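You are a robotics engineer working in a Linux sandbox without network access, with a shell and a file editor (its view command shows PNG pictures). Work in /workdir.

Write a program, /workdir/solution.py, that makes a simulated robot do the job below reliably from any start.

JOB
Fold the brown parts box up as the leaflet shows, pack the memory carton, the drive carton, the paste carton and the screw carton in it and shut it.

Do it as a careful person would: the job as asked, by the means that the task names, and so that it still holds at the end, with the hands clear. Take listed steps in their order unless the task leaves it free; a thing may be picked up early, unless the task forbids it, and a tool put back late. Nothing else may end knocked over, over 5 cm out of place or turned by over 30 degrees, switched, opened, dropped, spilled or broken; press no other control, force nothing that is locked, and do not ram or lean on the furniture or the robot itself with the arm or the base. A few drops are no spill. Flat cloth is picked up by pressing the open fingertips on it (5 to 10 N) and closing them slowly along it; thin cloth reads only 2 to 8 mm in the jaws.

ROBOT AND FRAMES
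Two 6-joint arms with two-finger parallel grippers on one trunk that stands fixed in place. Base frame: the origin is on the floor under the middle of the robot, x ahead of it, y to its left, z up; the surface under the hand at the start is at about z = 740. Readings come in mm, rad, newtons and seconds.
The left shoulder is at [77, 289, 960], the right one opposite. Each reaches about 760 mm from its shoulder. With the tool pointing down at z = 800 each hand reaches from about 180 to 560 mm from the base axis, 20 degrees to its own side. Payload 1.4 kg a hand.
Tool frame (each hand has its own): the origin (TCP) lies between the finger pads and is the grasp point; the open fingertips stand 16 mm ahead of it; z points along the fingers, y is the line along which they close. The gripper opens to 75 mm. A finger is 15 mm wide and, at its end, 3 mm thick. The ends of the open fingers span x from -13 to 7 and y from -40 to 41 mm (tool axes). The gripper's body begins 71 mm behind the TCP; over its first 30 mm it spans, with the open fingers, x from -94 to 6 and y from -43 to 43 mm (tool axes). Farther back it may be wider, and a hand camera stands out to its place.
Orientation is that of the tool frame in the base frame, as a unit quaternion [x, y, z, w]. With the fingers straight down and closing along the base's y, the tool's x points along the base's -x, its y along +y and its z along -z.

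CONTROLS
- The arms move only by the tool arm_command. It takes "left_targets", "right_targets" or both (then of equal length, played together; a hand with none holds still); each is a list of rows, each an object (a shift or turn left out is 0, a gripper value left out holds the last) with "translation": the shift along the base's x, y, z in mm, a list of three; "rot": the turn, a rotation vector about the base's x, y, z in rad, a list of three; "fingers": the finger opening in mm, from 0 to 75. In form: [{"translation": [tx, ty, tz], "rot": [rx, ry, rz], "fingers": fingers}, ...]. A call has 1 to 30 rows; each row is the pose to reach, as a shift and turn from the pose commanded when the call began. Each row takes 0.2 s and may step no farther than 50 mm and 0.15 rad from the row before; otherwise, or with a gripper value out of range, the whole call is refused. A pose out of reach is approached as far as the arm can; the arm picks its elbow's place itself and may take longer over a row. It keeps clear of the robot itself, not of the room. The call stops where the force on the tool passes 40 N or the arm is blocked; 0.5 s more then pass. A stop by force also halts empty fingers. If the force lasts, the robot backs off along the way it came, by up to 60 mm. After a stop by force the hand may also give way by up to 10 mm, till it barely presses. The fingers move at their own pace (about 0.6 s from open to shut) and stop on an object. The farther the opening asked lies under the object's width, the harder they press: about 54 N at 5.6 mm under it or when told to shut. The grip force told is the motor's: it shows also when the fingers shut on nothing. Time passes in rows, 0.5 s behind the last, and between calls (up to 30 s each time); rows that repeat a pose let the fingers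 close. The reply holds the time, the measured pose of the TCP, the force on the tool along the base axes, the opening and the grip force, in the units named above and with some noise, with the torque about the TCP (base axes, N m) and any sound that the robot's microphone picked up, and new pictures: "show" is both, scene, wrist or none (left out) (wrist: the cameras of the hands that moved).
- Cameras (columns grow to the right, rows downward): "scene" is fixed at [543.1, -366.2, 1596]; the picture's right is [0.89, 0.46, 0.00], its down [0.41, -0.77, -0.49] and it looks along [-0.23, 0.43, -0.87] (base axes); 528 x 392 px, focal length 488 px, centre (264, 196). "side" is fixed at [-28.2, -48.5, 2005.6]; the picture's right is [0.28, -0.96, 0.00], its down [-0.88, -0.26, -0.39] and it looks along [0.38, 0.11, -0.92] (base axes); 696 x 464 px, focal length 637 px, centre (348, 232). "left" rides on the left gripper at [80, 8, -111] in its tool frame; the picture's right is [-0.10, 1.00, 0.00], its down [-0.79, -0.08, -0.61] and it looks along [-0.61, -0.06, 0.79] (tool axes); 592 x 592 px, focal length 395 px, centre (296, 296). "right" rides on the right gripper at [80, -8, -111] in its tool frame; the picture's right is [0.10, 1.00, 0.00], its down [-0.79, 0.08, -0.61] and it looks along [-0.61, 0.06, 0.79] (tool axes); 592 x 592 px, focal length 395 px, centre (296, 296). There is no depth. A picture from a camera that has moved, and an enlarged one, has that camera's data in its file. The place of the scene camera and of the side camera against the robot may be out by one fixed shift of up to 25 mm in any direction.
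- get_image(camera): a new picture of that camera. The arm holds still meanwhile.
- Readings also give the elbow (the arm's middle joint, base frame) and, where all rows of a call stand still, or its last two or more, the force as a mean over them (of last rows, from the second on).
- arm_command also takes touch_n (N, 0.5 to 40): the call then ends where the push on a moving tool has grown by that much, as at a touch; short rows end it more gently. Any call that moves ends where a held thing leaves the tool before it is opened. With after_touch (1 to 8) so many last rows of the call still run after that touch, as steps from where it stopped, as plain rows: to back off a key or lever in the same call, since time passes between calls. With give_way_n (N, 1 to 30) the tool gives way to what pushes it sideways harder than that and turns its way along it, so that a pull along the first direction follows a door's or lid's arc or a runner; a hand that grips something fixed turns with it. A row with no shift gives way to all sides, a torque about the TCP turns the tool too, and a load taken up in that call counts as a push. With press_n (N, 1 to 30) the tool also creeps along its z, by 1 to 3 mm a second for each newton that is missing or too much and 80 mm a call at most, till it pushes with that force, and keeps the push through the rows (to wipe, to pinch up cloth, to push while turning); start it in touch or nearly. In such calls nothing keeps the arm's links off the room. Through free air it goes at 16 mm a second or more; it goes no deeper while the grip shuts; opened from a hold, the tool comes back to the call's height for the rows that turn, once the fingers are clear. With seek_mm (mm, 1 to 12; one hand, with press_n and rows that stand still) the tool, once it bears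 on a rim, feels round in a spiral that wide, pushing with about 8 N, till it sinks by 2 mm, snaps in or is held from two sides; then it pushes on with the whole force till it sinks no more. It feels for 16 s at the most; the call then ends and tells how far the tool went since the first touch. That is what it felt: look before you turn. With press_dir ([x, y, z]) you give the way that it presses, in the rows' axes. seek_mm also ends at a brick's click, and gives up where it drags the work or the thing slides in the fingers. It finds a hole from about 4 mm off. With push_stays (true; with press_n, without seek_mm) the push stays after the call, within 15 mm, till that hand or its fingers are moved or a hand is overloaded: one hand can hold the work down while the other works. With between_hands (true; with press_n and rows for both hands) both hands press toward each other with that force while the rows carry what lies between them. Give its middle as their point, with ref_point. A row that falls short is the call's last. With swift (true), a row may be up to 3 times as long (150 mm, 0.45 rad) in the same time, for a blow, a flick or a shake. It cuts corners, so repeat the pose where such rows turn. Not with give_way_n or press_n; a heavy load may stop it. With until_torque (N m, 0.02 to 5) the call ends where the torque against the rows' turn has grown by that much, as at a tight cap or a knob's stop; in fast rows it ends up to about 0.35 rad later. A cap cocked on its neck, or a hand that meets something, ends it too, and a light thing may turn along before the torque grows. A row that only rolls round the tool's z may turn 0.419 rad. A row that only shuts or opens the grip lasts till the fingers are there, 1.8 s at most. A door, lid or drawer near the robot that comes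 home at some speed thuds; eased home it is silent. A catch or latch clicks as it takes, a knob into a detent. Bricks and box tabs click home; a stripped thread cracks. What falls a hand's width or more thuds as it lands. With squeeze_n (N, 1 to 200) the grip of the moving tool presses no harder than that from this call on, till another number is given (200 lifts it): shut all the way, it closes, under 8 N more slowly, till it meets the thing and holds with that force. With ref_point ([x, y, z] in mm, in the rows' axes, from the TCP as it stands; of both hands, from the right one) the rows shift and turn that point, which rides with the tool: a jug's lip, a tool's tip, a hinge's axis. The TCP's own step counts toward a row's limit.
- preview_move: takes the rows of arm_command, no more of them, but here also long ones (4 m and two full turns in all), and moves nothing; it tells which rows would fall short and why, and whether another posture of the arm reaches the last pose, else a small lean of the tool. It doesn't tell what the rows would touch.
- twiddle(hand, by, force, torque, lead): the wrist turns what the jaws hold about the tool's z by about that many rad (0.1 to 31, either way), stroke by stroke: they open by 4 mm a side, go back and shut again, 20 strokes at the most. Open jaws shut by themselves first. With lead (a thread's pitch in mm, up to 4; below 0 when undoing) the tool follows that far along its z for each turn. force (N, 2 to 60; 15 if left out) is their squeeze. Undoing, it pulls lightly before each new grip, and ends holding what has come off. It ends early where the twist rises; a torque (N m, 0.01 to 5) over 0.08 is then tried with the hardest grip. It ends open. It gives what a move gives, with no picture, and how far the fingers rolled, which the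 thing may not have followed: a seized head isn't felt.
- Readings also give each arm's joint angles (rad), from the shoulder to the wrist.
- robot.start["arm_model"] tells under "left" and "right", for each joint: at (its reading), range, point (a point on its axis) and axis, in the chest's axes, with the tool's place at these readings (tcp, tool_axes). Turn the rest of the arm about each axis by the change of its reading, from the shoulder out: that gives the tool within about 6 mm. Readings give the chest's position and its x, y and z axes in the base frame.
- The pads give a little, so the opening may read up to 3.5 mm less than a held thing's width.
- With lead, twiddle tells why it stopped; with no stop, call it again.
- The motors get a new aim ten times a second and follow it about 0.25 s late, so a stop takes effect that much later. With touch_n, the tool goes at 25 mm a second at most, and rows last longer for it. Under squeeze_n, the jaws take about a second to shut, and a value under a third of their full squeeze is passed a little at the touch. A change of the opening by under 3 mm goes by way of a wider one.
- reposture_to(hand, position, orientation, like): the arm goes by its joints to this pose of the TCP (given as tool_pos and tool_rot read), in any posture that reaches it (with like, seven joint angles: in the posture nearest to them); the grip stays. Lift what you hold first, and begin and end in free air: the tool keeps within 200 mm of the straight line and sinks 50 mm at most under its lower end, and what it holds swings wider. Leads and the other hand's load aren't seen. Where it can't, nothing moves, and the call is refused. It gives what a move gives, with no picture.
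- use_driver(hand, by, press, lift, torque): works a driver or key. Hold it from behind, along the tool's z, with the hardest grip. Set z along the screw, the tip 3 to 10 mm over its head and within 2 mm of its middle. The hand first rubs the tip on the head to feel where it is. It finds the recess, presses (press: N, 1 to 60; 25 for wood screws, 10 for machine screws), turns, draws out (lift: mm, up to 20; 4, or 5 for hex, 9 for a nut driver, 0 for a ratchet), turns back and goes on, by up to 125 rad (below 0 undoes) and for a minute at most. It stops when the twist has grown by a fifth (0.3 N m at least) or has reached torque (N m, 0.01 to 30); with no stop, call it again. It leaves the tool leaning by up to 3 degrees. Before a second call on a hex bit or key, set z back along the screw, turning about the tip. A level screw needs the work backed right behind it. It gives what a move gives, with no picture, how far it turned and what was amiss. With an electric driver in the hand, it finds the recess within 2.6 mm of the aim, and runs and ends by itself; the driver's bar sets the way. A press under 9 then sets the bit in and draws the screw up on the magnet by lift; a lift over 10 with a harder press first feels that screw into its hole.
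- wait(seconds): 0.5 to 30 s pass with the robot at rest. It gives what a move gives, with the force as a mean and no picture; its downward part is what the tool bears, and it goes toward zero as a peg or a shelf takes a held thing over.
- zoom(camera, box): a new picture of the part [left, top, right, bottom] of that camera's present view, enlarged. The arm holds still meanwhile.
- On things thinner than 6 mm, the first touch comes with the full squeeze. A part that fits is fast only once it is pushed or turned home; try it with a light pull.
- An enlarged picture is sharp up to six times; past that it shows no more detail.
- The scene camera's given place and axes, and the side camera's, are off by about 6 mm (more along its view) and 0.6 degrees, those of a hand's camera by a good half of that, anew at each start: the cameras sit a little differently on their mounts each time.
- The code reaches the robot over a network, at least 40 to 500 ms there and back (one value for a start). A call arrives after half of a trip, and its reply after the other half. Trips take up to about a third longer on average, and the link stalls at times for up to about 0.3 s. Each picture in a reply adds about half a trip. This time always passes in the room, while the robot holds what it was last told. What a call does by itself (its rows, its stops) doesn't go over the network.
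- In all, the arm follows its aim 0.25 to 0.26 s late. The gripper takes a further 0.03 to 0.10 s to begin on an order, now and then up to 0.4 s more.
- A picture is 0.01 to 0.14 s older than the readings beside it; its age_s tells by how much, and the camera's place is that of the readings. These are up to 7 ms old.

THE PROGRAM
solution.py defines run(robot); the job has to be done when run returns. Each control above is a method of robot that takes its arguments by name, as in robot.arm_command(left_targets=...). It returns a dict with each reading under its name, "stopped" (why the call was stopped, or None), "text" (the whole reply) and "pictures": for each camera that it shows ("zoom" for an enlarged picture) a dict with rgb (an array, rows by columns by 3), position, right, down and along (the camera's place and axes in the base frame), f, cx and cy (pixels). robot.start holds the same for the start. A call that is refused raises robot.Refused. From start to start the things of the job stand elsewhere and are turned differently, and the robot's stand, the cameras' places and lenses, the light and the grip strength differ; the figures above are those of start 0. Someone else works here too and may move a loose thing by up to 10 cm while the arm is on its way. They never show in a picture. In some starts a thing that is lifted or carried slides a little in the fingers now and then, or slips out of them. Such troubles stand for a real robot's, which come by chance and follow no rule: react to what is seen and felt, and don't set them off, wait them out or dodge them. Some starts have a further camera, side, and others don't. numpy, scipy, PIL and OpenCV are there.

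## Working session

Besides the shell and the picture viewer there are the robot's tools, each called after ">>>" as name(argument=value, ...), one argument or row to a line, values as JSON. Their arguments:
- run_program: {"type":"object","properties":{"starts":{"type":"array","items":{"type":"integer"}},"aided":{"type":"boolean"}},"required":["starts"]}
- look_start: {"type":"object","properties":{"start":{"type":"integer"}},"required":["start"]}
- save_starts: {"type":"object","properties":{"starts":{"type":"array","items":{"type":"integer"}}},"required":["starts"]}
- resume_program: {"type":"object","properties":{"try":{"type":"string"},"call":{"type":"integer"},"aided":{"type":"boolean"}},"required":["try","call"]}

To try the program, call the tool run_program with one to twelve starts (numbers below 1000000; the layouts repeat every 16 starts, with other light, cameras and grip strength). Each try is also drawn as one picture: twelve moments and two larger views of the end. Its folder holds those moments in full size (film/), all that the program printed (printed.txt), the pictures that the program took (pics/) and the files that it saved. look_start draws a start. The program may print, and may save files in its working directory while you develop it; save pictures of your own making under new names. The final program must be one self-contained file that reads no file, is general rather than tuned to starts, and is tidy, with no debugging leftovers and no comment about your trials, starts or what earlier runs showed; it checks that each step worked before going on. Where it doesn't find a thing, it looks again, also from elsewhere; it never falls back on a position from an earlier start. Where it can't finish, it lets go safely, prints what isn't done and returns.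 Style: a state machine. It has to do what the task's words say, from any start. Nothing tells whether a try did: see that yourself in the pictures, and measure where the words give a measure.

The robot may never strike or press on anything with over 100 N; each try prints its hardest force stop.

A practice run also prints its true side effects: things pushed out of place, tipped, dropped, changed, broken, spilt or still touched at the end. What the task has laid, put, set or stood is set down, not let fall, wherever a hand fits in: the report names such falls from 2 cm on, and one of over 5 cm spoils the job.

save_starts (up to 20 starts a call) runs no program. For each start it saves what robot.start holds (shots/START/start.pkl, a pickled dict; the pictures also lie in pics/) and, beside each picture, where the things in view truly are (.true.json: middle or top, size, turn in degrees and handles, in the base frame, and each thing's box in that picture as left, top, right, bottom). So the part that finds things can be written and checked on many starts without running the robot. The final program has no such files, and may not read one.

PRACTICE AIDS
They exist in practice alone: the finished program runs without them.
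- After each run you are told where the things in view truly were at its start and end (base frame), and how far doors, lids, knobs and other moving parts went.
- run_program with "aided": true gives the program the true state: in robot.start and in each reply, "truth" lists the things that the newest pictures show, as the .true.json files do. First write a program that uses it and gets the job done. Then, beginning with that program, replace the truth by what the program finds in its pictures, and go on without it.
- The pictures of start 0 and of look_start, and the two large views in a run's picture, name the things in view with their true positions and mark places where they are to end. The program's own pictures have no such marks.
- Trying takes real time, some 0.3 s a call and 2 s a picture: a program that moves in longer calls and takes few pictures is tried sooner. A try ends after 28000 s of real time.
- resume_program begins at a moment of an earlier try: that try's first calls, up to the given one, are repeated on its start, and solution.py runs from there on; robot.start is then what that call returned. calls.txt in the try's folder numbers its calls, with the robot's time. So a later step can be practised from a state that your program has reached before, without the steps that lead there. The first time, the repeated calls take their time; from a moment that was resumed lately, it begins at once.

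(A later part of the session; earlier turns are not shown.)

```bash
cd /workdir && cat src/c_view.py src/d_box.py src/dev.py
```

```text
# ---------------------------------------------------------------- pictures

def camera_pose(picture):
    axes = np.c_[picture["right"], picture["down"], picture["along"]]
    return pose(picture["position"], Rotation.from_matrix(axes).as_matrix())


def gripper_solids(width):
    """Convex pieces of a gripper in its tool frame; the last two are its motor and its camera."""
    sections = ((16, -5, 3), (-8, -28, 7), (-36, -56, 18), (-48, -94, 23), (-62, -94, 23))
    solids = []
    for sign in (-1, 1):
        rings = [block((back, 6.5), (sign * width / 2, sign * (width / 2 + thick)), (z,))
                 for z, back, thick in sections]
        solids += [np.r_[a, b] for a, b in zip(rings, rings[1:])]
    reach = max(43, width / 2 + 23)
    return solids + [block((-94, 6), (-reach, reach), (-66, -57)), block((-94, 6), (-43, 43), (-82, -62)),
                     block((-74, -15), (-29, 29), (-185, -82)), block((-15, 100), (-20, 20), (-130, -100))]


class View:
    """A picture with the true pose of its camera."""

    def __init__(self, picture, where, side=None):
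        self.rgb = picture["rgb"]
        self.pose = where
        self.side = side
        self.f = picture["f"]
        self.centre = vec(picture["cx"], picture["cy"]) - 0.5
        self.smooth = cv2.GaussianBlur(self.rgb.astype(np.float32), (0, 0), 0.7)
        red, _, blue = cv2.split(self.smooth)
        self.brown = (red - blue) / (red + blue + 20)
        self.clear = np.ones(self.rgb.shape[:2], np.uint8)

    def project(self, points):
        """Pixels and depths of world points."""
        return self.project_local(apply(inverse(self.pose), points))

    def project_local(self, points):
        depth = points[..., 2]
        return self.centre + self.f * points[..., :2] / np.maximum(depth, 5.0)[..., None], depth

    def on_level(self, pixels, z):
        """The world points at height z that these pixels show."""
        pixels = (np.asarray(pixels, float) - self.centre) / self.f
        rays = np.concatenate([pixels, np.ones_like(pixels[..., :1])], -1) @ self.pose[:3, :3].T
        return self.pose[:3, 3] + rays * ((z - self.pose[2, 3]) / np.minimum(rays[..., 2:], -1e-3))

    def hide_robot(self, arms):
        """Mark the pixels that the arms cover."""
        for side, arm in arms.items():
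            own, tool = side == self.side, arm.actual
            solids = [apply(tool, solid) for solid in gripper_solids(arm.width)]
            if own:
                solids = solids[:-2]
            else:
                joints = arm.skeleton(arm.joints(tool))[0]
                ball = block((-32, 32), (-32, 32), (-32, 32))
                solids += [np.r_[a + ball, b + ball] for a, b in zip(joints, joints[1:])]
            for solid in solids:
                pixels, depth = self.project(solid)
                if (depth > 15).sum() > 2:
                    hull = cv2.convexHull(np.clip(pixels[depth > 15], -9000, 9000).astype(np.int32))
                    cv2.fillConvexPoly(self.clear, hull, 0)
                    rim = (4 if own else 8) * self.f / max(depth.mean(), 100)
                    cv2.polylines(self.clear, [hull], True, 0, int(rim) + 1)

    @staticmethod
    def sample(image, pixels, border=cv2.BORDER_REPLICATE):
        grid = np.asarray(pixels, np.float32)
        flat = grid.reshape(len(grid), -1, 2)
        values = cv2.remap(image, flat[..., 0], flat[..., 1], cv2.INTER_LINEAR, borderMode=border)
        return values.reshape(grid.shape[:-1] + image.shape[2:])

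    def shows(self, points):
        pixels, depth = self.project(points)
        return (depth > 25) & (self.sample(self.clear, pixels, cv2.BORDER_CONSTANT) > 0)

    def from_above(self, image, xs, ys, z):
        """An image laid out on a level grid (rows along y), and where the grid is in view."""
        grid = np.stack([*np.meshgrid(xs, ys), np.full((len(ys), len(xs)), z)], -1)
        return self.sample(image, self.project(grid)[0]), self.shows(grid)


# ---------------------------------------------------------------- the box

CARD = 3.0  # thickness of the board


def mirrored(half):
    return half + [(-u, v) for u, v in reversed(half)]


def die_cut():
    """The panels as name: (parent, point on the crease, axis that folds it up, outline).

    The box frame has its origin under the middle of the floor, x toward the right side and
    y toward the lid.
    """
    panels = {
        "floor": (None, None, None, mirrored([(86.7, -71.5), (86.7, 71.5)])),
        "front wall": ("floor", (0, -71.5), -X, mirrored([(86.2, -120.5), (86.2, -71.5)])),
        "wall top": ("front wall", (0, -120.5), -X, mirrored([(82.5, -127.5), (82.5, -120.5)])),
        "inner wall": ("wall top", (0, -127.5), -X, mirrored(
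            [(29, -172.7), (31, -175.8), (63, -175.8), (65, -172.7), (80.5, -172.7), (82.5, -127.5)])),
        "back wall": ("floor", (0, 71.5), X, mirrored([(86.4, 71.5), (86.4, 121)])),
        "lid": ("back wall", (0, 121), X, mirrored([(81.5, 121), (81.5, 253)])),
        "lid flap": ("lid", (0, 253), X, mirrored([(76.5, 253), (65.5, 294)])),
    }
    for side, s in (("left", -1), ("right", 1)):
        ear = [(89.5, 68), (134, 68), (134, 104.5), (123.5, 125), (89.5, 125)]
        wing = [(81.5, 128), (92, 131), (101, 138.5), (113, 153), (122.5, 173), (122.5, 231), (81.5, 246)]
        for name, parent, crease, axis, outline in (
                ("side", "floor", (86.7, 0), -s * Y, [(86.7, -68), (135.5, -68), (135.5, 68), (86.7, 68)]),
                ("front ear", side + " side", (0, -68), -X, [(u, -v) for u, v in reversed(ear)]),
                ("back ear", side + " side", (0, 68), X, ear),
                ("lid wing", "lid", (81.5, 0), -s * Y, wing)):
            panels[f"{side} {name}"] = (parent, (s * crease[0], crease[1]), axis,
                                        [(s * u, v) for u, v in outline[::s]])
    return panels


PANELS = die_cut()
SLOTS = [[(a, -62), (b, -62), (b, -66.5), (a, -66.5)] for a, b in ((29, 65.5), (-65.5, -29))]


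def cut_edges(spacing=4.0):
    """Points along the blank's cut edges: place, outward normal and panel of each."""
    points, normals, owners = [], [], []
    for name, (_, _, _, outline) in PANELS.items():
        creases = [(vec(*at), axis[:2]) for other, (parent, at, axis, _) in PANELS.items()
                   if parent and name in (other, parent)]
        for ring in [outline] + (SLOTS if name == "floor" else []):
            for a, b in zip(np.array(ring, float), np.roll(np.array(ring, float), -1, 0)):
                length, along = np.linalg.norm(b - a), unit(b - a)
                out = vec(along[1], -along[0])
                if length < 8 or any(abs(out @ axis) + abs((a - at) @ out) < 0.01 for at, axis in creases):
                    continue
                for distance in np.linspace(3, length - 3, max(2, int(length / spacing))):
                    points.append((*(a + distance * along), 0))
                    normals.append((*out, 0))
                    owners.append(name)
    return np.array(points), np.array(normals), np.array(owners)


EDGE_POINTS, EDGE_NORMALS, EDGE_OWNERS = cut_edges()


def panel_poses(angles):
    """For each panel, the pose that takes its points on the flat blank into the box frame."""
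    poses = {"floor": np.eye(4)}
    for name, (parent, crease, axis, _) in PANELS.items():
        if parent:
            fold = from_rotvec(axis * np.radians(angles.get(name, 0.0)))
            poses[name] = poses[parent] @ about((*crease, CARD / 2), fold)
    return poses


def match_blank(view, centre, reach, yaws, cell=4.0):
    """Where the flat blank's outline fits a picture best: (score, x, y, yaw)."""
    half = int(330 / cell)
    span = np.arange(-half - int(reach / cell), half + int(reach / cell) + 1) * cell
    brown, seen = view.from_above(view.brown, centre[0] + span, centre[1] + span, TABLE_Z + CARD)
    brown = cv2.GaussianBlur(np.clip(brown, -0.1, 0.3), (0, 0), 1.5)
    seen = cv2.erode(seen.astype(np.uint8), np.ones((5, 5), np.uint8))
    slope = np.dstack([cv2.Sobel(brown, cv2.CV_32F, 1, 0), cv2.Sobel(brown, cv2.CV_32F, 0, 1)])
    slope *= seen[..., None]
    best = (-np.inf,)
    for yaw in yaws:
        shape = np.zeros((2 * half + 1,) * 2, np.float32)
        for _, _, _, outline in PANELS.values():
            corners = np.array(outline) @ turn(Z, yaw)[:2, :2].T / cell + half
            cv2.fillPoly(shape, [np.round(corners).astype(np.int32)], 1.0)
        pattern = np.dstack([cv2.Sobel(shape, cv2.CV_32F, 1, 0), cv2.Sobel(shape, cv2.CV_32F, 0, 1)])
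        _, score, _, (column, row) = cv2.minMaxLoc(cv2.matchTemplate(slope, pattern, cv2.TM_CCORR))
        best = max(best, (score, centre[0] + span[column + half], centre[1] + span[row + half], yaw))
    return best


def sight_blank(view, guess, searches=(24, 16, 12, 8, 6, 4, 4)):
    """Fit the flat blank's edges. Returns its pose in the camera's frame, the weight matrix of
    that pose (for a nudge of the camera) and how many edge points agree with it."""
    seen = inverse(view.pose) @ guess
    for search in searches:
        points = EDGE_POINTS.copy()
        points[((inverse(seen)[:3, 3] - points) * EDGE_NORMALS).sum(1) < 0, 2] = CARD
        local = apply(seen, points)
        pixels, depth = view.project_local(local)
        along = view.project_local(apply(seen, points + np.cross(EDGE_NORMALS, Z)))[0] - pixels
        across = unit(np.c_[along[:, 1], -along[:, 0]])
        steps = np.arange(-search - 1, search + 1.1, 0.5)
        profile = view.sample(view.brown, pixels[:, None] + steps[:, None] * across[:, None])
        drop, steps = profile[:, :-4] - profile[:, 4:], steps[2:-2]
        pick = (drop * (1 - 0.4 * np.abs(steps) / search)).argmax(1)
        found = pixels + across * steps[pick, None]
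        use = ((depth > 30) & (drop[np.arange(len(pick)), pick] > 0.06)
               & (view.sample(view.clear, found, cv2.BORDER_CONSTANT) > 0))
        if use.sum() < 20:
            return seen, np.zeros((6, 6)), 0

        def misses(six):
            moved = view.project_local(apply(nudge(six), local[use]))[0]
            return ((moved - found[use]) * across[use]).sum(1)

        six = np.zeros(6)
        for _ in range(5):
            miss, slope = jacobian(misses, six)
            weighted = slope.T / (1 + (6 * miss / search) ** 2)
            six -= np.linalg.solve(weighted @ slope + 0.02 * np.eye(6), weighted @ miss)
        seen = nudge(six) @ seen
    good = np.abs(miss) < 1.2
    spread = 4 * np.linalg.inv(slope[good].T @ slope[good] + 1e-4 * np.eye(6))
    spread += np.diag(vec(0.8, 0.8, 0.8, 0.2, 0.2, 0.2) ** 2)
    return seen, np.linalg.cholesky(np.linalg.inv(spread)).T, int(good.sum())


def finger_peaks(width):
    """The points of the two fingers that stand highest in the hand's picture."""
    return block((4.5,), (-width / 2 - 2, width / 2 + 2), (17.0,))


def sight_fingers(arm, views):
    """The rays to the open fingers' peaks, which stay dark in all pictures, or None."""
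    light = np.max([view.smooth[..., 0] for view in views], axis=0)
    view, peaks = views[0], []
    expected = view.project_local(apply(inverse(arm.mount), finger_peaks(arm.width)))[0]
    for pixel in expected:
        corner = np.round(pixel - (45, 40)).astype(int)
        patch = light[corner[1]:corner[1] + 85, corner[0]:corner[0] + 90]
        behind, finger = np.median(patch[:40]), np.percentile(patch[-12:], 6)
        dark = (patch < 0.45 * behind + 0.55 * finger).astype(np.uint8)
        _, labels, stats, _ = cv2.connectedComponentsWithStats(dark)
        if behind < 1.4 * finger or len(stats) < 2:
            return None
        rows, columns = np.nonzero(labels == 1 + stats[1:, cv2.CC_STAT_AREA].argmax())
        peaks.append(corner + vec(columns[rows <= rows.min() + 2].mean(), rows.min() - 0.5))
    shifts = peaks - expected
    if np.abs(shifts).max() > 34 or (np.abs(shifts[0] - shifts[1]) > (36, 7)).any():
        return None
    return (peaks - view.centre) / view.f


def calibrate(arms, sightings, fingers, touches, place):
    """Find both arms' errors and the flat blank's place from what the hands saw and felt."""
    count = len(Arm.SPREAD)

    def split(x):
        return {side: x[3 + i * count:3 + (i + 1) * count] * Arm.SPREAD for i, side in enumerate(HANDS)}

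    def misses(x):
        errors, blank, out = split(x), on_table(*x[:3]), [x[3:], (x[:3] - place) / 100]
        for side, arm in arms.items():
            out.append((arm.true_pose(arm.joints(arm.home), errors[side]) - arm.home)[:3, 3] / 5)
        for side, width, rays in fingers:
            peaks = apply(inverse(arms[side].mount @ nudge(errors[side][9:15])), finger_peaks(width))
            out.append((peaks[:, :2] / peaks[:, 2:] - rays).ravel() / vec(0.002, 0.005, 0.002, 0.005))
        for side, q in touches:
            out.append([(lowest_tip(arms[side].true_pose(q, errors[side])) - TABLE_Z - CARD) / 0.5])
        for side, q, seen, weight in sightings:
            arm, error = arms[side], errors[side]
            gap = inverse(arm.true_pose(q, error) @ arm.mount @ nudge(error[9:15])) @ blank @ inverse(seen)
            out.append(weight @ np.r_[gap[:3, 3], np.degrees(cv2.Rodrigues(gap[:3, :3])[0].ravel())])
        return np.concatenate(out)

    x = np.concatenate([place] + [arms[side].errors / Arm.SPREAD for side in HANDS])
    first = len(x) + 6 + 4 * len(fingers) + len(touches)
    for tolerance in (100, 10, 4, 4):
        miss, slope = jacobian(misses, x)
        size = np.linalg.norm(miss[first:].reshape(-1, 6), axis=1)
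        weighted = slope.T * np.r_[np.ones(first), np.repeat(1 / (1 + (size / tolerance) ** 2), 6)]
        x = x - np.linalg.solve(weighted @ slope, weighted @ miss)
    for side, errors in split(x).items():
        arms[side].errors = errors
    return x[:3], np.r_[size, miss[len(x) + 6:first]]


# ---- development helpers
import pickle, base64, traceback, time
from scipy.optimize import nnls
np.set_printoptions(precision=1, suppress=True, linewidth=200)
LOG=open('log.txt','w')
def log(*a): print(*a,file=LOG,flush=True)
SHORT={'left side':'LS','right side':'RS','left front ear':'LF','right front ear':'RF','left back ear':'LB','right back ear':'RB','front wall':'FW','wall top':'WT','inner wall':'IW','back wall':'BW','lid':'LID','lid flap':'FL','left lid wing':'LW','right lid wing':'RW'}
def _cyl(a,b,r):
    z=unit(b-a);x=unit(np.cross(z,[.3,.5,.8]));y=np.cross(z,x);t=np.arange(10)*36
    c=r*(cosd(t)[:,None]*x+sind(t)[:,None]*y); return np.r_[a+c,b+c]
def _solids(a,q,w):
    P,T=a.skeleton(q); g=gripper_solids(w); n=vec(math.sin(q[0]),math.cos(q[0]),0); d=unit(P[3]-P[2]); x5=-np.cross(n,d); p5=P[3]+39.5*x5
    return {'f1':apply(T,np.concatenate(g[:4])),'f2':apply(T,np.concatenate(g[4:8])),'body':apply(T,g[9]),
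     'mot':_cyl(apply(T,(-44.5,0,-82)),apply(T,(-44.5,0,-190)),29),'j5':_cyl(p5-5*x5,p5+55*x5,32),'j4':_cyl(P[2]-35*n,P[2]+35*n,31),
     'br':np.r_[_cyl(p5-5*x5,p5+20*x5,30),_cyl(P[2]-30*n,P[2]+30*n,25)],'fore':_cyl(P[1],P[2],36),'cam':_cyl(apply(T,(-15,0,-112)),apply(T,(95,0,-118)),12)}
def _dist(A,B):
    M=np.r_[np.c_[A.T,-B.T],[np.r_[np.ones(len(A)),np.zeros(len(B))]*1e4],[np.r_[np.zeros(len(A)),np.ones(len(B))]*1e4]]; c=A.mean(0); M[:3,:len(A)]-=c[:,None]; M[:3,len(A):]+=c[:,None]
    return nnls(M,vec(0,0,0,1e4,1e4))[1]
def _gap(SA,SB):
    c=sorted((np.linalg.norm(A[:,None]-B[None],axis=2).min()-(100 if 'fore' in (a,b) else 0),a,b) for a,A in SA.items() for b,B in SB.items())[:24]
    return min((round(_dist(SA[a],SB[b])),a,b) for _,a,b in c)
def _felt(a,cmd,rd):
    q=a.joints(rd); w=1/vec(1,1.2,1,.1,.1,.05)
    return np.linalg.lstsq(a.slopes(q,FINGERTIPS).T/1000*w[:,None],(a.joints(cmd)-q)*a.STIFFNESS*w*vec(1,1,1,1,1,1),rcond=None)[0]
def _i(v): return '('+','.join(f'{x:.0f}' for x in v)+')'
def _f(v): return '('+','.join(f'{x:.1f}' for x in v)+')'
class Spy:
    def __init__(s,robot): s.r=robot; s.start=robot.start; s.Refused=robot.Refused; s.n=0; s.truth={}; s.rig=None; s.box=None; s.quiet=False
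    def __getattr__(s,name):
        def call(**kw):
            r=getattr(s.r,name)(**kw); s.n+=1; s.last=r
            if name=='arm_command':
                for h in HANDS:
                    if h+'_targets' in kw and s.rig and not s.quiet:
                        a=s.rig.arms[h]; w=kw[h+'_targets'][-1]; c=pose(a.commanded[:3,3]+w['translation'],from_rotvec(w['rot'])@a.commanded[:3,:3])
                        rd=pose(r[h+'_tool_pos'],Rotation.from_quat(r[h+'_tool_rot']).as_matrix())
                        t=apply(a.true_pose(a.joints(rd)),(0,0,TIP))
                        if s.box: t=apply(inverse(s.box()),t)
                        log(f" #{s.n} {r['clock']:.0f}s {h[0]} tip{_f(t)} lag{_i(rd[:3,3]-c[:3,3])} F{_i(r[h+'_force'])} g{r[h+'_grip_width']}/{r[h+'_grip_force']:.0f}")
                for l in r['text'].split('\n'):
                    if not l.startswith(('clock','left_','right_','chest','left joints','right joints','hardest','stops so')): log(f'   !#{s.n}',l[:170])
            if r.get('pictures') and r.get('truth'):
                for t in r['truth']: s.truth[t['name'].replace('brown parts box ','')]=t
                now={t['name'][16:]:t['now'] for t in r['truth'] if 'now' in t}
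                if not s.quiet: log(f' #{s.n} T',*[f"{v}={now[k]:.0f}" for k,v in SHORT.items() if abs(now.get(k,0))>1.5],*[_i(t['centre']+[t['yaw'],t['tilt']]) for t in r['truth'] if t['name']=='brown parts box'])
            return r
        return call
    def peek(s,cam,c,P,size):
        d=np.asarray(P,float)-c['position']; z=d@c['along']
        x=c['cx']+c['f']*(d@c['right'])/z; y=c['cy']+c['f']*(d@c['down'])/z; w=size*c['f']/z/2; hh=w*c['cy']/c['cx']
        r=s.zoom(camera=cam,box=[max(0,int(x-w)),max(0,int(y-hh)),int(min(2*c['cx'],x+w)),int(min(2*c['cy'],y+hh))])
        cv2.imwrite(f'p{s.n:03d}.jpg',r['pictures']['zoom']['rgb'][...,::-1]); return r
def save_state(job,spy):
    r=job.rig.robot; job.rig.robot=None
    def plain(o): return ('obj',type(o).__name__,{k:plain(v) for k,v in o.__dict__.items() if not callable(v)}) if type(o).__name__ in globals() and hasattr(o,'__dict__') else {k:plain(v) for k,v in o.items()} if isinstance(o,dict) else [plain(v) for v in o] if isinstance(o,list) else ('zeros',o.shape) if isinstance(o,np.ndarray) and o.ndim==3 and o.size>1e5 else o
    import zlib
    open(f'state_{spy.n}.pkl','wb').write(zlib.compress(pickle.dumps((plain(job),spy.n)))); job.rig.robot=r
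    log('STATE',spy.n)
def load_state(spy):
    def build(o):
        if isinstance(o,tuple) and len(o)==3 and isinstance(o[0],str) and o[0]=='obj':
            x=object.__new__(globals()[o[1]]); x.__dict__.update({k:build(v) for k,v in o[2].items()}); return x
        if isinstance(o,tuple) and len(o)==2 and isinstance(o[0],str) and o[0]=='zeros': return np.zeros(o[1],np.uint8)
        return {k:build(v) for k,v in o.items()} if isinstance(o,dict) else [build(v) for v in o] if isinstance(o,list) else o
    import zlib
    d,spy.n=pickle.loads(zlib.decompress(base64.b64decode(STATE))); job=build(d); job.rig.robot=spy; spy.rig=job.rig
    return job
```

```bash
cd /workdir && cat exp/e1.py exp/e3.py exp/roll1.py exp/e2.py; cat go.sh build.sh show.sh dry.py lib.py mont.py
```

```text
def level(angle): return vec(cosd(angle),sind(angle),0)
def across(out,cam,along,inward=0):
    l=np.cross(Z,level(out))*cam
    return turn(np.cross(Z,level(out)),inward)@attitude(heading(-l),along,heading(l))
def moment(angle,length): return 4.5*length/136*(4.4+min(angle,24)+0.41*max(0,angle-24))
def cloud(w):
    return np.concatenate([np.linspace(s[i],s[k],int(np.linalg.norm(s[i]-s[k])/3)+2) for s in gripper_solids(w) for i in range(8) for k in range(i) if bin(i^k).count('1')==1])
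CL=cloud(0)
def inpoly(P,poly):
    poly=np.array(poly,float); ok=np.ones(len(P),bool)
    for a,b in zip(poly,np.roll(poly,-1,0)): ok&=(b[0]-a[0])*(P[:,1]-a[1])-(b[1]-a[1])*(P[:,0]-a[0])>=0
    return ok
class Job:
    @property
    def B(j): return on_table(*j.place)
    def at(j,p,R,spot=FINGERTIPS): return j.B@tip_at(p,R,spot)
    def push(j,h,p,R,F,spot=FINGERTIPS): return j.rig.arms[h].pushing(j.at(p,R,spot),j.B[:3,:3]@F,spot)
    def peek(j,p=(0,0,20),size=420,cam='side'): j.rig.robot.peek(cam,j.cams[cam],apply(j.B,p),size)
    def true_place(j):
        spy=j.rig.robot; q=spy.quiet; spy.quiet=True; spy.truth.pop('brown parts box',0); spy.get_image(camera='scene'); spy.quiet=q; t=spy.truth
        a=[np.array(x['axis']) for x in spy.last['truth'] if x['name'].endswith(('wall','box lid','wall top','lid flap'))]; return vec(*t['brown parts box']['centre'][:2],heading(a[0]*np.sign(a[0][0])) if a else t['brown parts box']['yaw'])
    def sync(j): j.place=j.true_place()+j.off; log('place',j.place)
    def park(j,h): j.rig.travel(h,pose((290,300 if h=='left' else -230,900),DOWN))
    def hold(j,h,p,R,F=(0,0,-25)):
        p=vec(*p,3); j.rig.travel(h,j.at(p+6*Z,R),0); j.rig.move({h:[j.at(p,R),j.push(h,p,R,(0,0,-3)),j.push(h,p-Z,R,F)]},step=10); j.held=(h,p-Z,R)
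    def brace(j,F): h,p,R=j.held; j.rig.move({h:[j.push(h,p,R,F)]},step=10)
    def unhold(j): h,p,R=j.held; j.rig.move({h:[j.at(p,R),j.at(p+15*Z,R)]},step=12)
    def lift(j,h,d=15):
        a=j.rig.arms[h]; j.rig.move({h:[a.actual,pose((0,0,d))@a.actual]},step=12)
    def slide(j,h,p,R,goal):
        a=j.rig.arms[h]; p=vec(*p,3); j.rig.travel(h,j.at(p+6*Z,R),70); j.rig.move({h:[j.push(h,p,R,(0,0,-8))]},step=5)
        grip=inverse(j.B)@a.actual; G=on_table(*goal)@grip; aim=G
        for _ in range(2):
            j.rig.move({h:[a.pushing(aim,(0,0,-8))]},step=10,swing=3); e=G[:3,3]-a.actual[:3,3]; aim=pose(e*(1,1,0))@aim
        j.lift(h); j.place=vec(*goal); j.sync()
    def ang(j,p=(0,0,20),size=300,cam='side'):
        spy=j.rig.robot; q=spy.quiet; spy.quiet=False; j.peek(p,size,cam); spy.quiet=q
    def pic(j,h):
        spy=j.rig.robot; q=spy.quiet; spy.quiet=False; r=spy.zoom(camera=h,box=[146,170,446,400]); cv2.imwrite(f'p{spy.n:03d}.jpg',r['pictures']['zoom']['rgb'][...,::-1]); spy.quiet=q
    def pry(j,h,c,out,width,cam,along=0,drop=2.5,top=26,squeeze=14,press=25):
        o=level(out); a=j.rig.arms[h]; w=width+8; rig=j.rig; ax=np.cross(o,Z)
        R=across(out,cam,along,np.degrees(drop/w)); s=np.sign((R@Y)@o); sx=5*np.sign(-(R@X)[2].round(2))
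        inner=(sx,-s*(w/2+1.5),TIP); p=vec(*c,2.5)-6*o
        def tips(): return [_f(apply(inverse(j.B)@a.actual,(sx,k*s*a.width/2,TIP))) for k in(-1,1)]
        rig.travel(h,j.at(p+8*Z,R,inner),w)
        rig.move({h:[j.push(h,p,R,-f*Z,inner) for f in(2,press)]},step=6); log('down',*tips(),a.force)
        rig.move({h:[width-8]},squeeze_n=squeeze); log('shut',*tips(),a.width)
        if a.width>width-3:
            inner=(sx,-s*(a.width/2+3),TIP); T=a.actual; P=apply(T,inner); ax=j.B[:3,:3]@ax
            rig.move({h:[a.pushing(about(P,turn(ax,t))@T,-press*Z,inner) for t in np.linspace(0,top,9)[1:]]},step=30); log('up',*tips(),a.width,a.force)
            a.note(rig.robot.wait(seconds=3)); log('held',a.width); j.pic(h)
        rig.move({h:[w+4]},squeeze_n=200); j.lift(h); j.pic(h)
    def fold(j,h,c,out,width,R,top,force=10,wait=5,w=55,N=5):
        o=level(out); s=np.sign((R@Y)@o); c=vec(*c,1.5); a=j.rig.arms[h]; rig=j.rig
        spot=(5*np.sign(-(R@X)[2].round(2)),s*w/2,TIP); p=c+o*width-1.5*Z
        def arc(t,f=None,more=0):
            r=width-11*np.clip((t-45)/45,0,1)+more; rad=o*cosd(t)+Z*sind(t); tan=-o*sind(t)+Z*cosd(t)
            return j.push(h,c+r*rad-1.5*tan,R,tan*f if f is not None else tan*110/width-rad*np.interp(t,(20,45,80),(N,2.5,0)),spot)
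        rig.travel(h,j.at(p+6*o+8*Z,R,spot),w,height=65)
        rig.move({h:[j.at(p+6*o,R,spot),j.push(h,p+6*o-4*Z,R,-4*Z,spot)]},step=6)
        dz=np.clip(apply(inverse(j.B)@a.actual,spot)[2],-6,4)*Z
        rig.move({h:[j.push(h,p+dz,R,-5*Z-N*o,spot)]},step=8)
        rig.move({h:[j.push(h,p+dz+5*Z,R,-N*o,spot)]},step=2.5)
        rig.move({h:[arc(10),arc(20),arc(28),arc(36),arc(45)]},step=11)
        got=apply(inverse(j.B)@a.actual,spot); lag=(got-apply(inverse(j.B)@a.aim,spot))@o; log('dz',dz[2].round(1),got,lag.round(1))
        rig.move({h:[arc(t) for t in np.linspace(45,top,int((top-45)/12)+2)[1:]]+[arc(top,force)]},step=14)
        if wait: rig.robot.wait(seconds=wait)
        j.ang(c,260)
        rig.move({h:[arc(top-5,2)]+[arc(t,0) for t in np.linspace(top-15,max(top*0.55-12,15),4)]+[arc(max(top*0.55-20,15),0,10)]},step=16)
        j.ang(c,260)
    def ear(j,h,su,sv,R,top=138,z=11,e=42):
        name=('left' if su<0 else 'right'); ear=name+(' front ear' if sv<0 else ' back ear')
        def pt(t,f=0,gap=0):
            P=panel_poses({name+' side':86,ear:t})[ear]; p=apply(P,(su*(86.7+z),sv*(68+e),0)); p[2]=z+np.clip(t-40,0,50)/5
            L=apply(inverse(P)@tip_at(p,R),CL); L=L[inpoly(L,PANELS[ear][3])]; n=P[:3,2]*(1,1,0)
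            return j.push(h,p-n*(L[:,2].max()+gap),R,n*f)
        j.rig.travel(h,pt(-10,0,10),0); j.rig.move({h:[pt(t,1) for t in (0,15,35)]},step=8,rest=4); j.ang((su*60,sv*60,20),260)
        j.rig.move({h:[pt(20)]+[pt(t,0.8) for t in np.linspace(35,top,9)]},step=14)
        j.rig.robot.wait(seconds=3); j.ang((su*60,sv*60,20),260)
        j.rig.move({h:[pt(t) for t in (top-25,top-50,60)]+[pose(40*Z)@pt(60)]},step=20)
    def roll(j,h,u,R,w=50,look=True):
        s=np.sign((R@Y)[1]); spot=(3,s*(w/2+1.5),TIP); a=j.rig.arms[h]
        def pt(fw,T,extra=0):
            P=panel_poses({'front wall':fw,'wall top':T/2,'inner wall':T/2})['inner wall']
            edge=apply(P,(u,-172.7,0)); face=apply(P,(u,-127.5-34,0)); k=np.clip((fw+T-70)/40,0,1)
            p=(1-k)*(edge-vec(0,4+extra,12))+k*face
            top=apply(P,(u,-124,1.5)); r=p-top; Fv=0 if extra else 4*min(1,fw/80)
            Fz=0 if T<45 else np.clip((Fv*r[2]-moment(T/2,165))/max(r[1],20),-14,0)
            return j.push(h,p,R,(0,Fv,Fz),spot)
        j.rig.travel(h,pt(20,0,8),w)
        for part in ([(30,3),(45,10),(60,17),(75,28),(88,42),(91,55)],[(91,70),(91,85),(91,100)],[(91,115),(91,135)]):
            j.rig.move({h:[pt(*x) for x in part]},step=14)
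            if look: j.peek((-40,-70,25),200,'side')
        j.rig.move({h:[(j.push(h,(u,-55,28),R,(0,3,-8)),34),(j.push(h,(u,-67,24),R,(0,4,-2)),8),0,0]},step=4)
        j.peek((-40,-70,25),200,'side')
        j.rig.move({h:[j.at((u,-68,24),R),30,30,j.at((u,-68,70),R)]},step=10)
def setup(robot):
    spy=Spy(robot)
    if STATE: j=load_state(spy); spy.box=lambda:j.B; return j,spy
    j=Job(); j.rig=rig=Rig(spy); spy.rig=rig; j.cams={c:{k:v for k,v in robot.start['pictures'][c].items() if k!='rgb'} for c in('scene','side') if c in robot.start['pictures']}
    spy.quiet=True
    rig.move({'left':[pose((330,200,960),DOWN)],'right':[pose((300,-300,950),DOWN)]})
    v=rig.hand_view('left'); m=match_blank(v,(430,200),180,range(-36,37,3))
    j.place=np.array(m[1:]); S=[]; TO=[]; FI=[]
    views={'left':[((-90,20,200),0,0,0),((-20,30,150),-70,0,0),((-40,60,150),50,0,0),((0,-50,110),-20,25,-60),((0,-40,70),-60,10,180),((10,90,110),10,25,20),((-70,-40,70),-80,15,-90)],
           'right':[((-70,-100,150),30,15,60),((0,-130,110),90,15,90),((-30,-60,110),0,30,70),((20,-60,120),60,35,50),((-70,-100,80),70,15,0),((30,-110,80),140,25,70)]}
    touches={'left':[((-70,30),attitude(-80)),((50,30),attitude(60,15,-60))],'right':[((-30,-100),attitude(30,15,0)),((20,-40),attitude(60,30,60))]}
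    for h in HANDS:
        a=rig.arms[h]; V=[]
        for k,(p,yaw,lean,to) in enumerate(views[h]):
            try: rig.travel(h,j.at(p,attitude(yaw,lean,to)),75)
            except Trouble as e: log(e); continue
            v=rig.hand_view(h); g=j.place; V.append(v)
            if k<2: g=match_blank(v,g,70,g[2]+np.arange(-10,11,2))[1:]
            seen,W,n=sight_blank(v,on_table(*g))
            if n>80: S.append((h,a.joints(a.reading),seen,W))
            j.place,size=calibrate(rig.arms,S,FI,TO,j.place)
        rays=sight_fingers(a,V); log('rays',None if rays is None else rays.ravel()*v.f)
        if rays is not None: FI.append((h,a.width,rays))
        j.place,size=calibrate(rig.arms,S,FI,TO,j.place)
        log(h,j.place,a.errors,size)
        for p,R in touches[h]:
            rig.travel(h,j.at((*p,14),R),0); out=[]
            for z in np.arange(6,-14,-3):
                rig.move({h:[j.at((*p,z),R)]},rest=1); out.append(_f((lowest_tip(a.actual)-743,a.force[2])))
                if a.force[2]>9: break
            log('touch',*out); j.lift(h)
        j.park(h)
    pickle.dump((S,FI,{h:a for h,a in rig.arms.items()} and None),open('cal.pkl','wb'))
    j.off=j.place-j.true_place(); log('off',j.off); spy.box=lambda:j.B; spy.quiet=False
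    save_state(j,spy)
    return j,spy
def face(j,h,name,angles,local,R,f=0,gap=0,w=0):
    P=panel_poses(angles)[name]; p=apply(P,(*local,0)); n=P[:3,2]
    L=apply(inverse(P)@tip_at(p,R),cloud(w)); L=L[inpoly(L,PANELS[name][3])]
    return j.push(h,p-n*(L[:,2].max()+gap),R,n*f)
def back_wall(j):
    rig=j.rig; h='left'; j.hold('right',(0,-5),attitude(40,36,80),(0,0,-20))
    def pad(b,l,lean,depth,f=1.5,gap=0):
        R=across(90,1,0,lean); C=apply(panel_poses({'back wall':b,'lid':l,'lid flap':56})['lid flap'],(0,294,0))+gap*Y
        return j.push(h,C+depth*R@Z,R,(0,-f,1 if f else 0),(0,np.sign((R@Y)[1])*30,TIP))
    rig.travel(h,pad(0,0,6,18,0,10),60,height=80)
    rig.move({h:[pad(*x) for x in ((0,0,8,16,1.5),(12,6,14,20,1.5),(24,14,22,30,1.2),(36,20,30,45,1),(46,24,30,55,1))]},step=12); rig.robot.wait(seconds=3); j.ang((0,150,60),330,'side')
    rig.move({h:[pad(*x,0,8) for x in ((34,16,26,45),(22,10,20,35),(16,8,12,20),(16,8,12,-50))]},step=15); j.ang((0,150,60),330,'side')
def lid_up(j):
    rig=j.rig; h='left'; R=attitude(-10,36,-80)
    def pt(b,l,d,f=1.5,gap=0): return face(j,h,'lid',{'back wall':b,'lid':l},(0,121+d),R,f,gap)
    rig.travel(h,j.at((0,250,75),attitude(-30,15,-80)),0,height=160)
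    rig.move({h:[pt(*x) for x in ((30,14,85),(42,16,70),(55,14,45,2),(70,12,20,3),(82,10,5,4),(92,10,0,6))]},step=15)
    rig.robot.wait(seconds=4); j.ang((0,70,80),300,'scene')
    rig.move({h:[pt(75,10,5,0),pt(55,10,30,0,5),pt(42,8,70,0,10),j.at((0,235,130),attitude(0,25,-30))]},step=15); j.ang((0,70,80),300,'scene')
def shut(j,start=(50,10,52),wing=102):
    rig=j.rig; S={'left':(1,'right lid wing',attitude(-90,38,210)),'right':(-1,'left lid wing',attitude(-90,36,0))}
    fix={h:np.zeros(3) for h in S}
    def pt(h,b,l,w,f,gap=0):
        su,name,R=S[h]; P=panel_poses({'back wall':b,'lid':l,name:w})[name]; p=apply(P,(su*(81.5+28),221,0))+su*X*(gap+(6 if su>0 else 3))
        return j.push(h,p+fix[h],R,-su*X*f),p
    def both(*xs,**kw): rig.move({h:[pt(h,*x)[0] for x in xs] for h in S},**kw)
    b,l,w=start
    for h in S: rig.travel(h,pt(h,b,l,w,0,22)[0],0,height=150)
    j.ang((0,70,80),330,'scene')
    both((b,l,w,0),(b+3,l+4,75,4),(b+8,l+10,wing,7),step=8); j.ang((0,70,80),330,'scene')
    for xs in ([(70,28,wing,7),(80,34,wing,7)],[(90,36,wing,7)],[(93,50,wing,7),(93,64,wing,7)]):
        both(*xs,step=10); j.ang((0,30,60),300,'scene'); err={}
        for h in S:
            a=rig.arms[h]; got=apply(inverse(j.B)@a.actual,FINGERTIPS); got=got+0.25*(got-apply(inverse(j.B)@a.aim,FINGERTIPS)); err[h]=got-pt(h,*xs[-1])[1]
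            fix[h]=fix[h]-err[h]*(1,0,0)
        log('err',err)
    both((93,64,80,0,15),step=10); j.ang((0,30,60),300,'scene')
def carry(j,h,goal):
    rig=j.rig; a=rig.arms[h]; R=across(-90,-1,-20,0); G=tip_at((0,-68,24),R)
    rig.travel(h,j.B@G,30); rig.move({h:[0]},squeeze_n=30)
    rig.move({h:[on_table(*p)@G for p in np.linspace(j.place,goal,8)[1:]]},step=15,swing=5)
    rig.move({h:[30,30]},squeeze_n=200); j.place=vec(*goal); j.lift(h,45); j.sync()
def press(j,c,out,R,top=163,f=8):
    rig=j.rig; h='left'; o=level(out); w=30; s=np.sign((R@Y)@o); c=vec(*c,1.5)
    spot=(5*np.sign(-(R@X)[2].round(2)),s*w/2,TIP)
    def arc(t,f,r=31):
        rad=o*cosd(t)+Z*sind(t); tan=-o*sind(t)+Z*cosd(t)
        return j.push(h,c+r*rad-1.5*tan,R,tan*f,spot)
    rig.travel(h,arc(25,0,42),w)
    rig.move({h:[arc(t,3) for t in (55,70,90,105,120,135,150)]+[arc(top,f)]},step=12)
    rig.robot.wait(seconds=5); j.ang(c,260)
    rig.move({h:[arc(150,3)]+[arc(t,0) for t in (130,115,100,85,70)]},step=16)
def face(j,h,name,angles,local,R,f=0,gap=0,w=0):
    P=panel_poses(angles)[name]; p=apply(P,(*local,0)); n=P[:3,2]
    L=apply(inverse(P)@tip_at(p,R),cloud(w)); L=L[inpoly(L,PANELS[name][3])]
    return j.push(h,p-n*(L[:,2].max()+gap),R,n*f)
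def nudge_side(j,h,su,v,R):
    name='left side' if su<0 else 'right side'
    def pt(t,f=0,gap=0): return face(j,h,name,{name:t},(su*(86.7+38),v),R,f,gap)
    j.rig.travel(h,pt(78,0,8),0); j.rig.move({h:[pt(93,1.5)]},step=5,rest=2); j.rig.move({h:[pt(78,0,8)]}); j.ang((su*60,-60,20),260,'scene')
def roll(j,h,u,R,w=50):
    s=np.sign((R@Y)[1]); spot=(3,s*(w/2+1.5),TIP); a=j.rig.arms[h]
    def pt(fw,T,extra=0):
        P=panel_poses({'front wall':fw,'wall top':T/2,'inner wall':T/2})['inner wall']
        edge=apply(P,(u,-172.7,0)); face=apply(P,(u,-127.5-34,0)); k=np.clip((fw+T-70)/40,0,1)
        p=(1-k)*(edge-vec(0,4+extra,12))+k*face
        top=apply(P,(u,-124,1.5)); r=p-top; Fv=0 if extra else np.interp(T,(0,50,90,140),(1.5,2,1,-1))
        Fz=0 if T<45 else np.clip((Fv*r[2]-moment(T/2,165))/max(r[1],20),-14,0)
        return j.push(h,p,R,(0,Fv,Fz),spot)
    j.rig.travel(h,pt(20,0,8),w)
    for part in ([(30,8),(45,15),(60,22),(75,32),(84,45),(86,55)],[(87,70),(87,85),(88,100)],[(88,115),(89,135)]):
        j.rig.move({h:[pt(*x) for x in part]},step=14)
    j.rig.move({h:[(j.push(h,(u,-57,22),R,(0,1,-5)),36),(j.push(h,(u,-62,12),R,(0,1,-2)),24)]},step=4); j.peek((0,-70,25),200,'scene')
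    for w in (19,16,13,10,7,0):
        j.rig.move({h:[(j.push(h,(u,-73+max(w,10)/2,12),R,(0,1,0)),w)]},step=4,rest=2); j.pic(h)
    j.rig.move({h:[30,30,j.at((u,-68,70),R)]},step=10)
def run(robot):
    j,spy=setup(robot); rig=j.rig; spy.quiet=True
    spy.quiet=False
    roll(j,'right',0,across(-90,-1,-28,0))
    j.park('right'); j.peek((0,-60,20),250,'scene'); j.sync(); save_state(j,spy)
def run(robot):
    Arm.WALL=385
    j,spy=setup(robot); rig=j.rig; spy.quiet=True
    j.hold('right',(0,160),attitude(20,45,90),(0,0,-25))
    j.fold('left',(0,253),90,41,across(90,1,0,7),100,5,2,w=58)
    j.park('left'); j.unhold(); j.sync(); save_state(j,spy)
    back_wall(j); lid_up(j); j.park('left'); j.unhold(); j.park('right'); j.ang((0,100,60),300,'scene'); j.sync(); save_state(j,spy)
#!/bin/bash
cd /workdir; cat exp/e1.py exp/e3.py exp/e2.py > exp/x.py; ./build.sh exp/x.py ${1:+$(ls runs/$1*/state_$2.pkl)}
#!/bin/bash
# build.sh experiment.py [state.pkl]
cd /workdir
cat src/[a-z]_*.py src/dev.py > solution.py
if [ -n "$2" ]; then echo "STATE='$(base64 -w0 $2)'" >> solution.py; else echo "STATE=None" >> solution.py; fi
cat $1 >> solution.py
python3 -m py_compile solution.py
#!/bin/bash
cd /workdir; rm -f pics/m.png; R=${3:-$(ls -d runs/* | tail -1)}; cat $R/log.txt | cut -c1-220 | uniq; python3 mont.py ${1:-3} ${2:-480} $R/p[0-9]*.jpg
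"""dry run of solution.py on a kinematic mock: catches reach errors and small arm gaps"""
import runpy,sys,os,numpy as np
os.makedirs('/tmp/dry',exist_ok=True); os.chdir('/tmp/dry')
G=runpy.run_path('/workdir/solution.py'); G=G['run'].__globals__; globals().update({k:v for k,v in G.items() if not k.startswith('__')})
class Mock:
    Refused=Exception; start={}; rig=None; n=0
    def reply(s,**kw):
        r={'clock':0,'stopped':None,'text':'clock','pictures':{'zoom':{'rgb':np.zeros((4,4,3),np.uint8)}}}
        for h,a in s.rig.arms.items():
            c=a.commanded; w=a.opening
            if h+'_targets' in kw:
                o=s.rig.arms['left' if h=='right' else 'right']; So=_solids(o,o.joints(o.aim),o.opening); worst=(999,)
                for t in kw[h+'_targets']:
                    p=pose(c[:3,3]+t['translation'],from_rotvec(t['rot'])@c[:3,:3]); w=t['fingers']
                    worst=min(worst,_gap(_solids(a,a.joints(a.true_pose(a.joints(p))),w),So))
                c=p
                if worst[0]<40: print('gap',s.n,h,worst,c[:3,3])
            r.update({h+'_tool_pos':c[:3,3],h+'_tool_rot':Rotation.from_matrix(c[:3,:3]).as_quat(),h+'_force':[0,0,0],h+'_grip_width':w,h+'_grip_force':0})
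        s.n+=1; return r
    arm_command=zoom=wait=get_image=reply
m=Mock(); ls=G['load_state']
def load(spy): j=ls(spy); m.rig=j.rig; m.n=spy.n+1; return j
G['load_state']=load; Job.sync=lambda j:0
try: run(m); print('dry ok',m.n)
except Exception: import traceback; traceback.print_exc(limit=-5); open('/workdir/solution.py','a').write('\nsyntax error here\n')
import glob,pickle
for _f_ in sorted(glob.glob('/workdir/src/[a-z]_*.py'))+['/workdir/src/dev.py']: exec(compile(open(_f_).read().replace("open('log.txt','w')","__import__('sys').stdout"),_f_,'exec'))
def start(i): return pickle.load(open(f'/workdir/shots/{i}/start.pkl','rb'))
__all__=[k for k in globals() if not k.startswith('__')]
import sys
from PIL import Image, ImageDraw
def mont(files,out,cols=2,w=None):
    ims=[Image.open(f).convert('RGB') for f in files]
    if w: ims=[i.resize((w,int(i.height*w/i.width))) for i in ims]
    W=max(i.width for i in ims);H=max(i.height for i in ims)
    rows=(len(ims)+cols-1)//cols
    M=Image.new('RGB',(W*cols,H*rows))
    for k,i in enumerate(ims):
        ImageDraw.Draw(i).text((3,3),files[k].split('/')[-1],fill=(255,255,0))
        M.paste(i,(k%cols*W,k//cols*H))
    M.save(out)
if __name__=='__main__':
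    mont(sys.argv[3:],'pics/m.png',int(sys.argv[1]),int(sys.argv[2]) or None)
```

View /workdir/start0/pics/000_scene.png

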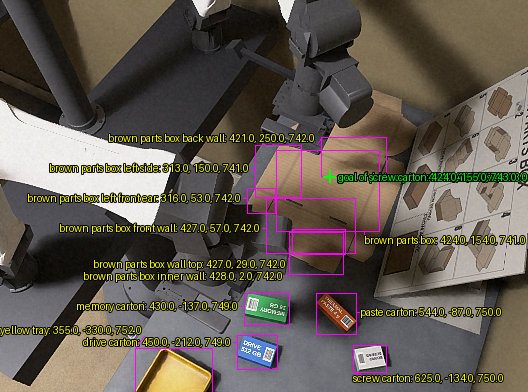

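```bash
cd /workdir && ./show.sh 3 480 runs/060_start3; cp pics/m.png pics/m060.png; ./show.sh 3 480 runs/062_start3; cp pics/m.png pics/m062.png; ls runs | tail -8; ls pics | head -50; du -sh runs
```

```text
 #367 T LS=92 RS=92 LB=90 RB=91 FW=90 WT=80 IW=99 BW=26 LID=14 FL=92 (436,63,741,1,0)
 #370 T LS=92 RS=92 LB=90 RB=91 FW=90 WT=80 IW=99 BW=6 FL=95 (436,63,741,1,0)
 #374 T LS=92 RS=92 LB=90 RB=91 FW=90 WT=80 IW=98 BW=44 LID=50 FL=95 (436,63,741,1,0)
 #376 T LS=92 RS=92 LB=90 RB=91 FW=90 WT=80 IW=98 BW=19 LID=24 FL=95 (436,63,741,1,0)
 #380 T LS=92 RS=92 LB=90 RB=91 FW=90 WT=81 IW=98 BW=91 LID=26 FL=119 (437,61,741,1,0)
 #382 T LS=91 RS=92 LB=90 RB=91 FW=90 WT=81 IW=98 BW=46 LID=27 FL=100 (437,61,741,1,0)
place [434.9  62.2   1.2]
STATE 385
place [448.9  40.2  68.9]
STATE 392
 #393 737s l tip(128.8,135.0,136.1) lag(0,1,-0) F(-0,-0,2) g0.0/37
 #394 739s r tip(-126.4,133.6,136.8) lag(1,-2,0) F(-0,-0,2) g0.0/38
 #395 T LS=91 RS=92 LB=90 RB=91 WT=80 BW=45 LID=27 FL=100 LW=56 RW=48 (451,40,741,69,0)
 #396 743s l tip(83.0,92.3,147.8) lag(10,12,-7) F(-1,7,0) g0.0/37
 #396 743s r tip(-78.3,93.4,149.3) lag(-13,-13,-14) F(-7,-9,-0) g0.0/39
 #397 T LS=91 RS=92 LB=90 RB=90 WT=80 BW=47 LID=31 FL=100 LW=68 RW=54 (492,27,742,68,1)
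 #398 745s l tip(83.2,15.2,132.0) lag(10,14,-6) F(-5,9,2) g0.0/37
 #398 745s r tip(-77.1,13.7,134.1) lag(-9,-12,-10) F(-10,-8,1) g0.0/39
 #399 T LS=91 RS=92 LB=90 RB=90 WT=80 BW=36 LID=50 FL=100 LW=66 RW=54 (576,-4,753,69,9)
err {'left': array([ 4.4, -0.2,  0. ]), 'right': array([-0.7,  0.7,  1.2])}
 #400 746s l tip(80.4,-9.5,116.1) lag(12,15,-7) F(-4,9,-1) g0.0/37
 #400 746s r tip(-78.2,-9.6,117.8) lag(-10,-13,-11) F(-8,-10,1) g0.0/38
 #401 T LS=91 RS=92 LB=90 RB=90 WT=80 BW=39 LID=44 FL=100 LW=69 RW=54 (625,-26,766,69,20)
err {'left': array([ 2.1, -1.3, -1.4]), 'right': array([-2.2,  1.3, -0.7])}
 #402 748s l tip(78.5,-32.3,64.6) lag(11,16,-7) F(-6,9,2) g0.0/37
 #402 748s r tip(-78.2,-33.9,65.4) lag(-10,-15,-12) F(-8,-9,2) g0.0/38
 #403 T LS=91 RS=92 LB=89 RB=90 WT=80 BW=48 LID=36 FL=100 LW=70 RW=54 (675,-45,795,69,47)
err {'left': array([ 0.3,  0.6, -1.9]), 'right': array([-2.6,  1.2, -2.3])}
 #404 750s l tip(101.0,-35.8,66.2) lag(1,-2,1) F(-5,1,2) g0.0/37
 #404 750s r tip(-99.6,-33.7,64.9) lag(0,1,0) F(4,1,-2) g0.0/38
 #405 T LS=91 RS=92 LB=89 RB=90 WT=80 BW=47 LID=24 FL=99 LW=56 RW=48 (675,-45,795,69,48)
 #406 754s l tip(165.4,232.2,192.5) lag(2,-2,-1) F(4,-0,0) g0.0/37
place [672.9 -44.8  68.9]
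STATE 407
dz -1.4 [  0.  281.1  26.9] 9.6
 #409 T LS=91 RS=92 LB=90 RB=91 IW=99 FL=107 LW=97 RW=95 (436,48,742,0,0)
 #411 T LS=91 RS=92 LB=90 RB=91 IW=99 FL=58 LW=97 RW=95 (436,48,742,0,0)
place [433.9  48.2  -0.5]
STATE 414
 #420 T LS=91 RS=92 LB=90 RB=91 FW=90 WT=80 IW=99 BW=6 LID=82 FL=75 (436,47,741,0,0)
 #422 T LS=91 RS=92 LB=90 RB=91 FW=90 WT=80 IW=99 LID=36 FL=59 (436,47,741,0,0)
 #426 T LS=91 RS=92 LB=135 FW=90 WT=80 IW=99 BW=3 LID=114 FL=46 LW=109 (435,25,741,-4,0)
 #428 T LS=91 RS=92 LB=90 RB=91 FW=90 WT=80 IW=99 LID=61 FL=46 (435,26,741,-4,0)
 #432 T LB=90 FW=90 WT=80 LID=58 FL=46 LW=97 RW=95 (437,39,742,-4,0)
place [434.9  39.2  -3.3]
STATE 433
055_start3
056_start3
057_start3
058_start3
059_start3
060_start3
061_start3
062_start3
m.png
m060.png
m062.png
o.png
scenes.png
736M	runs
```

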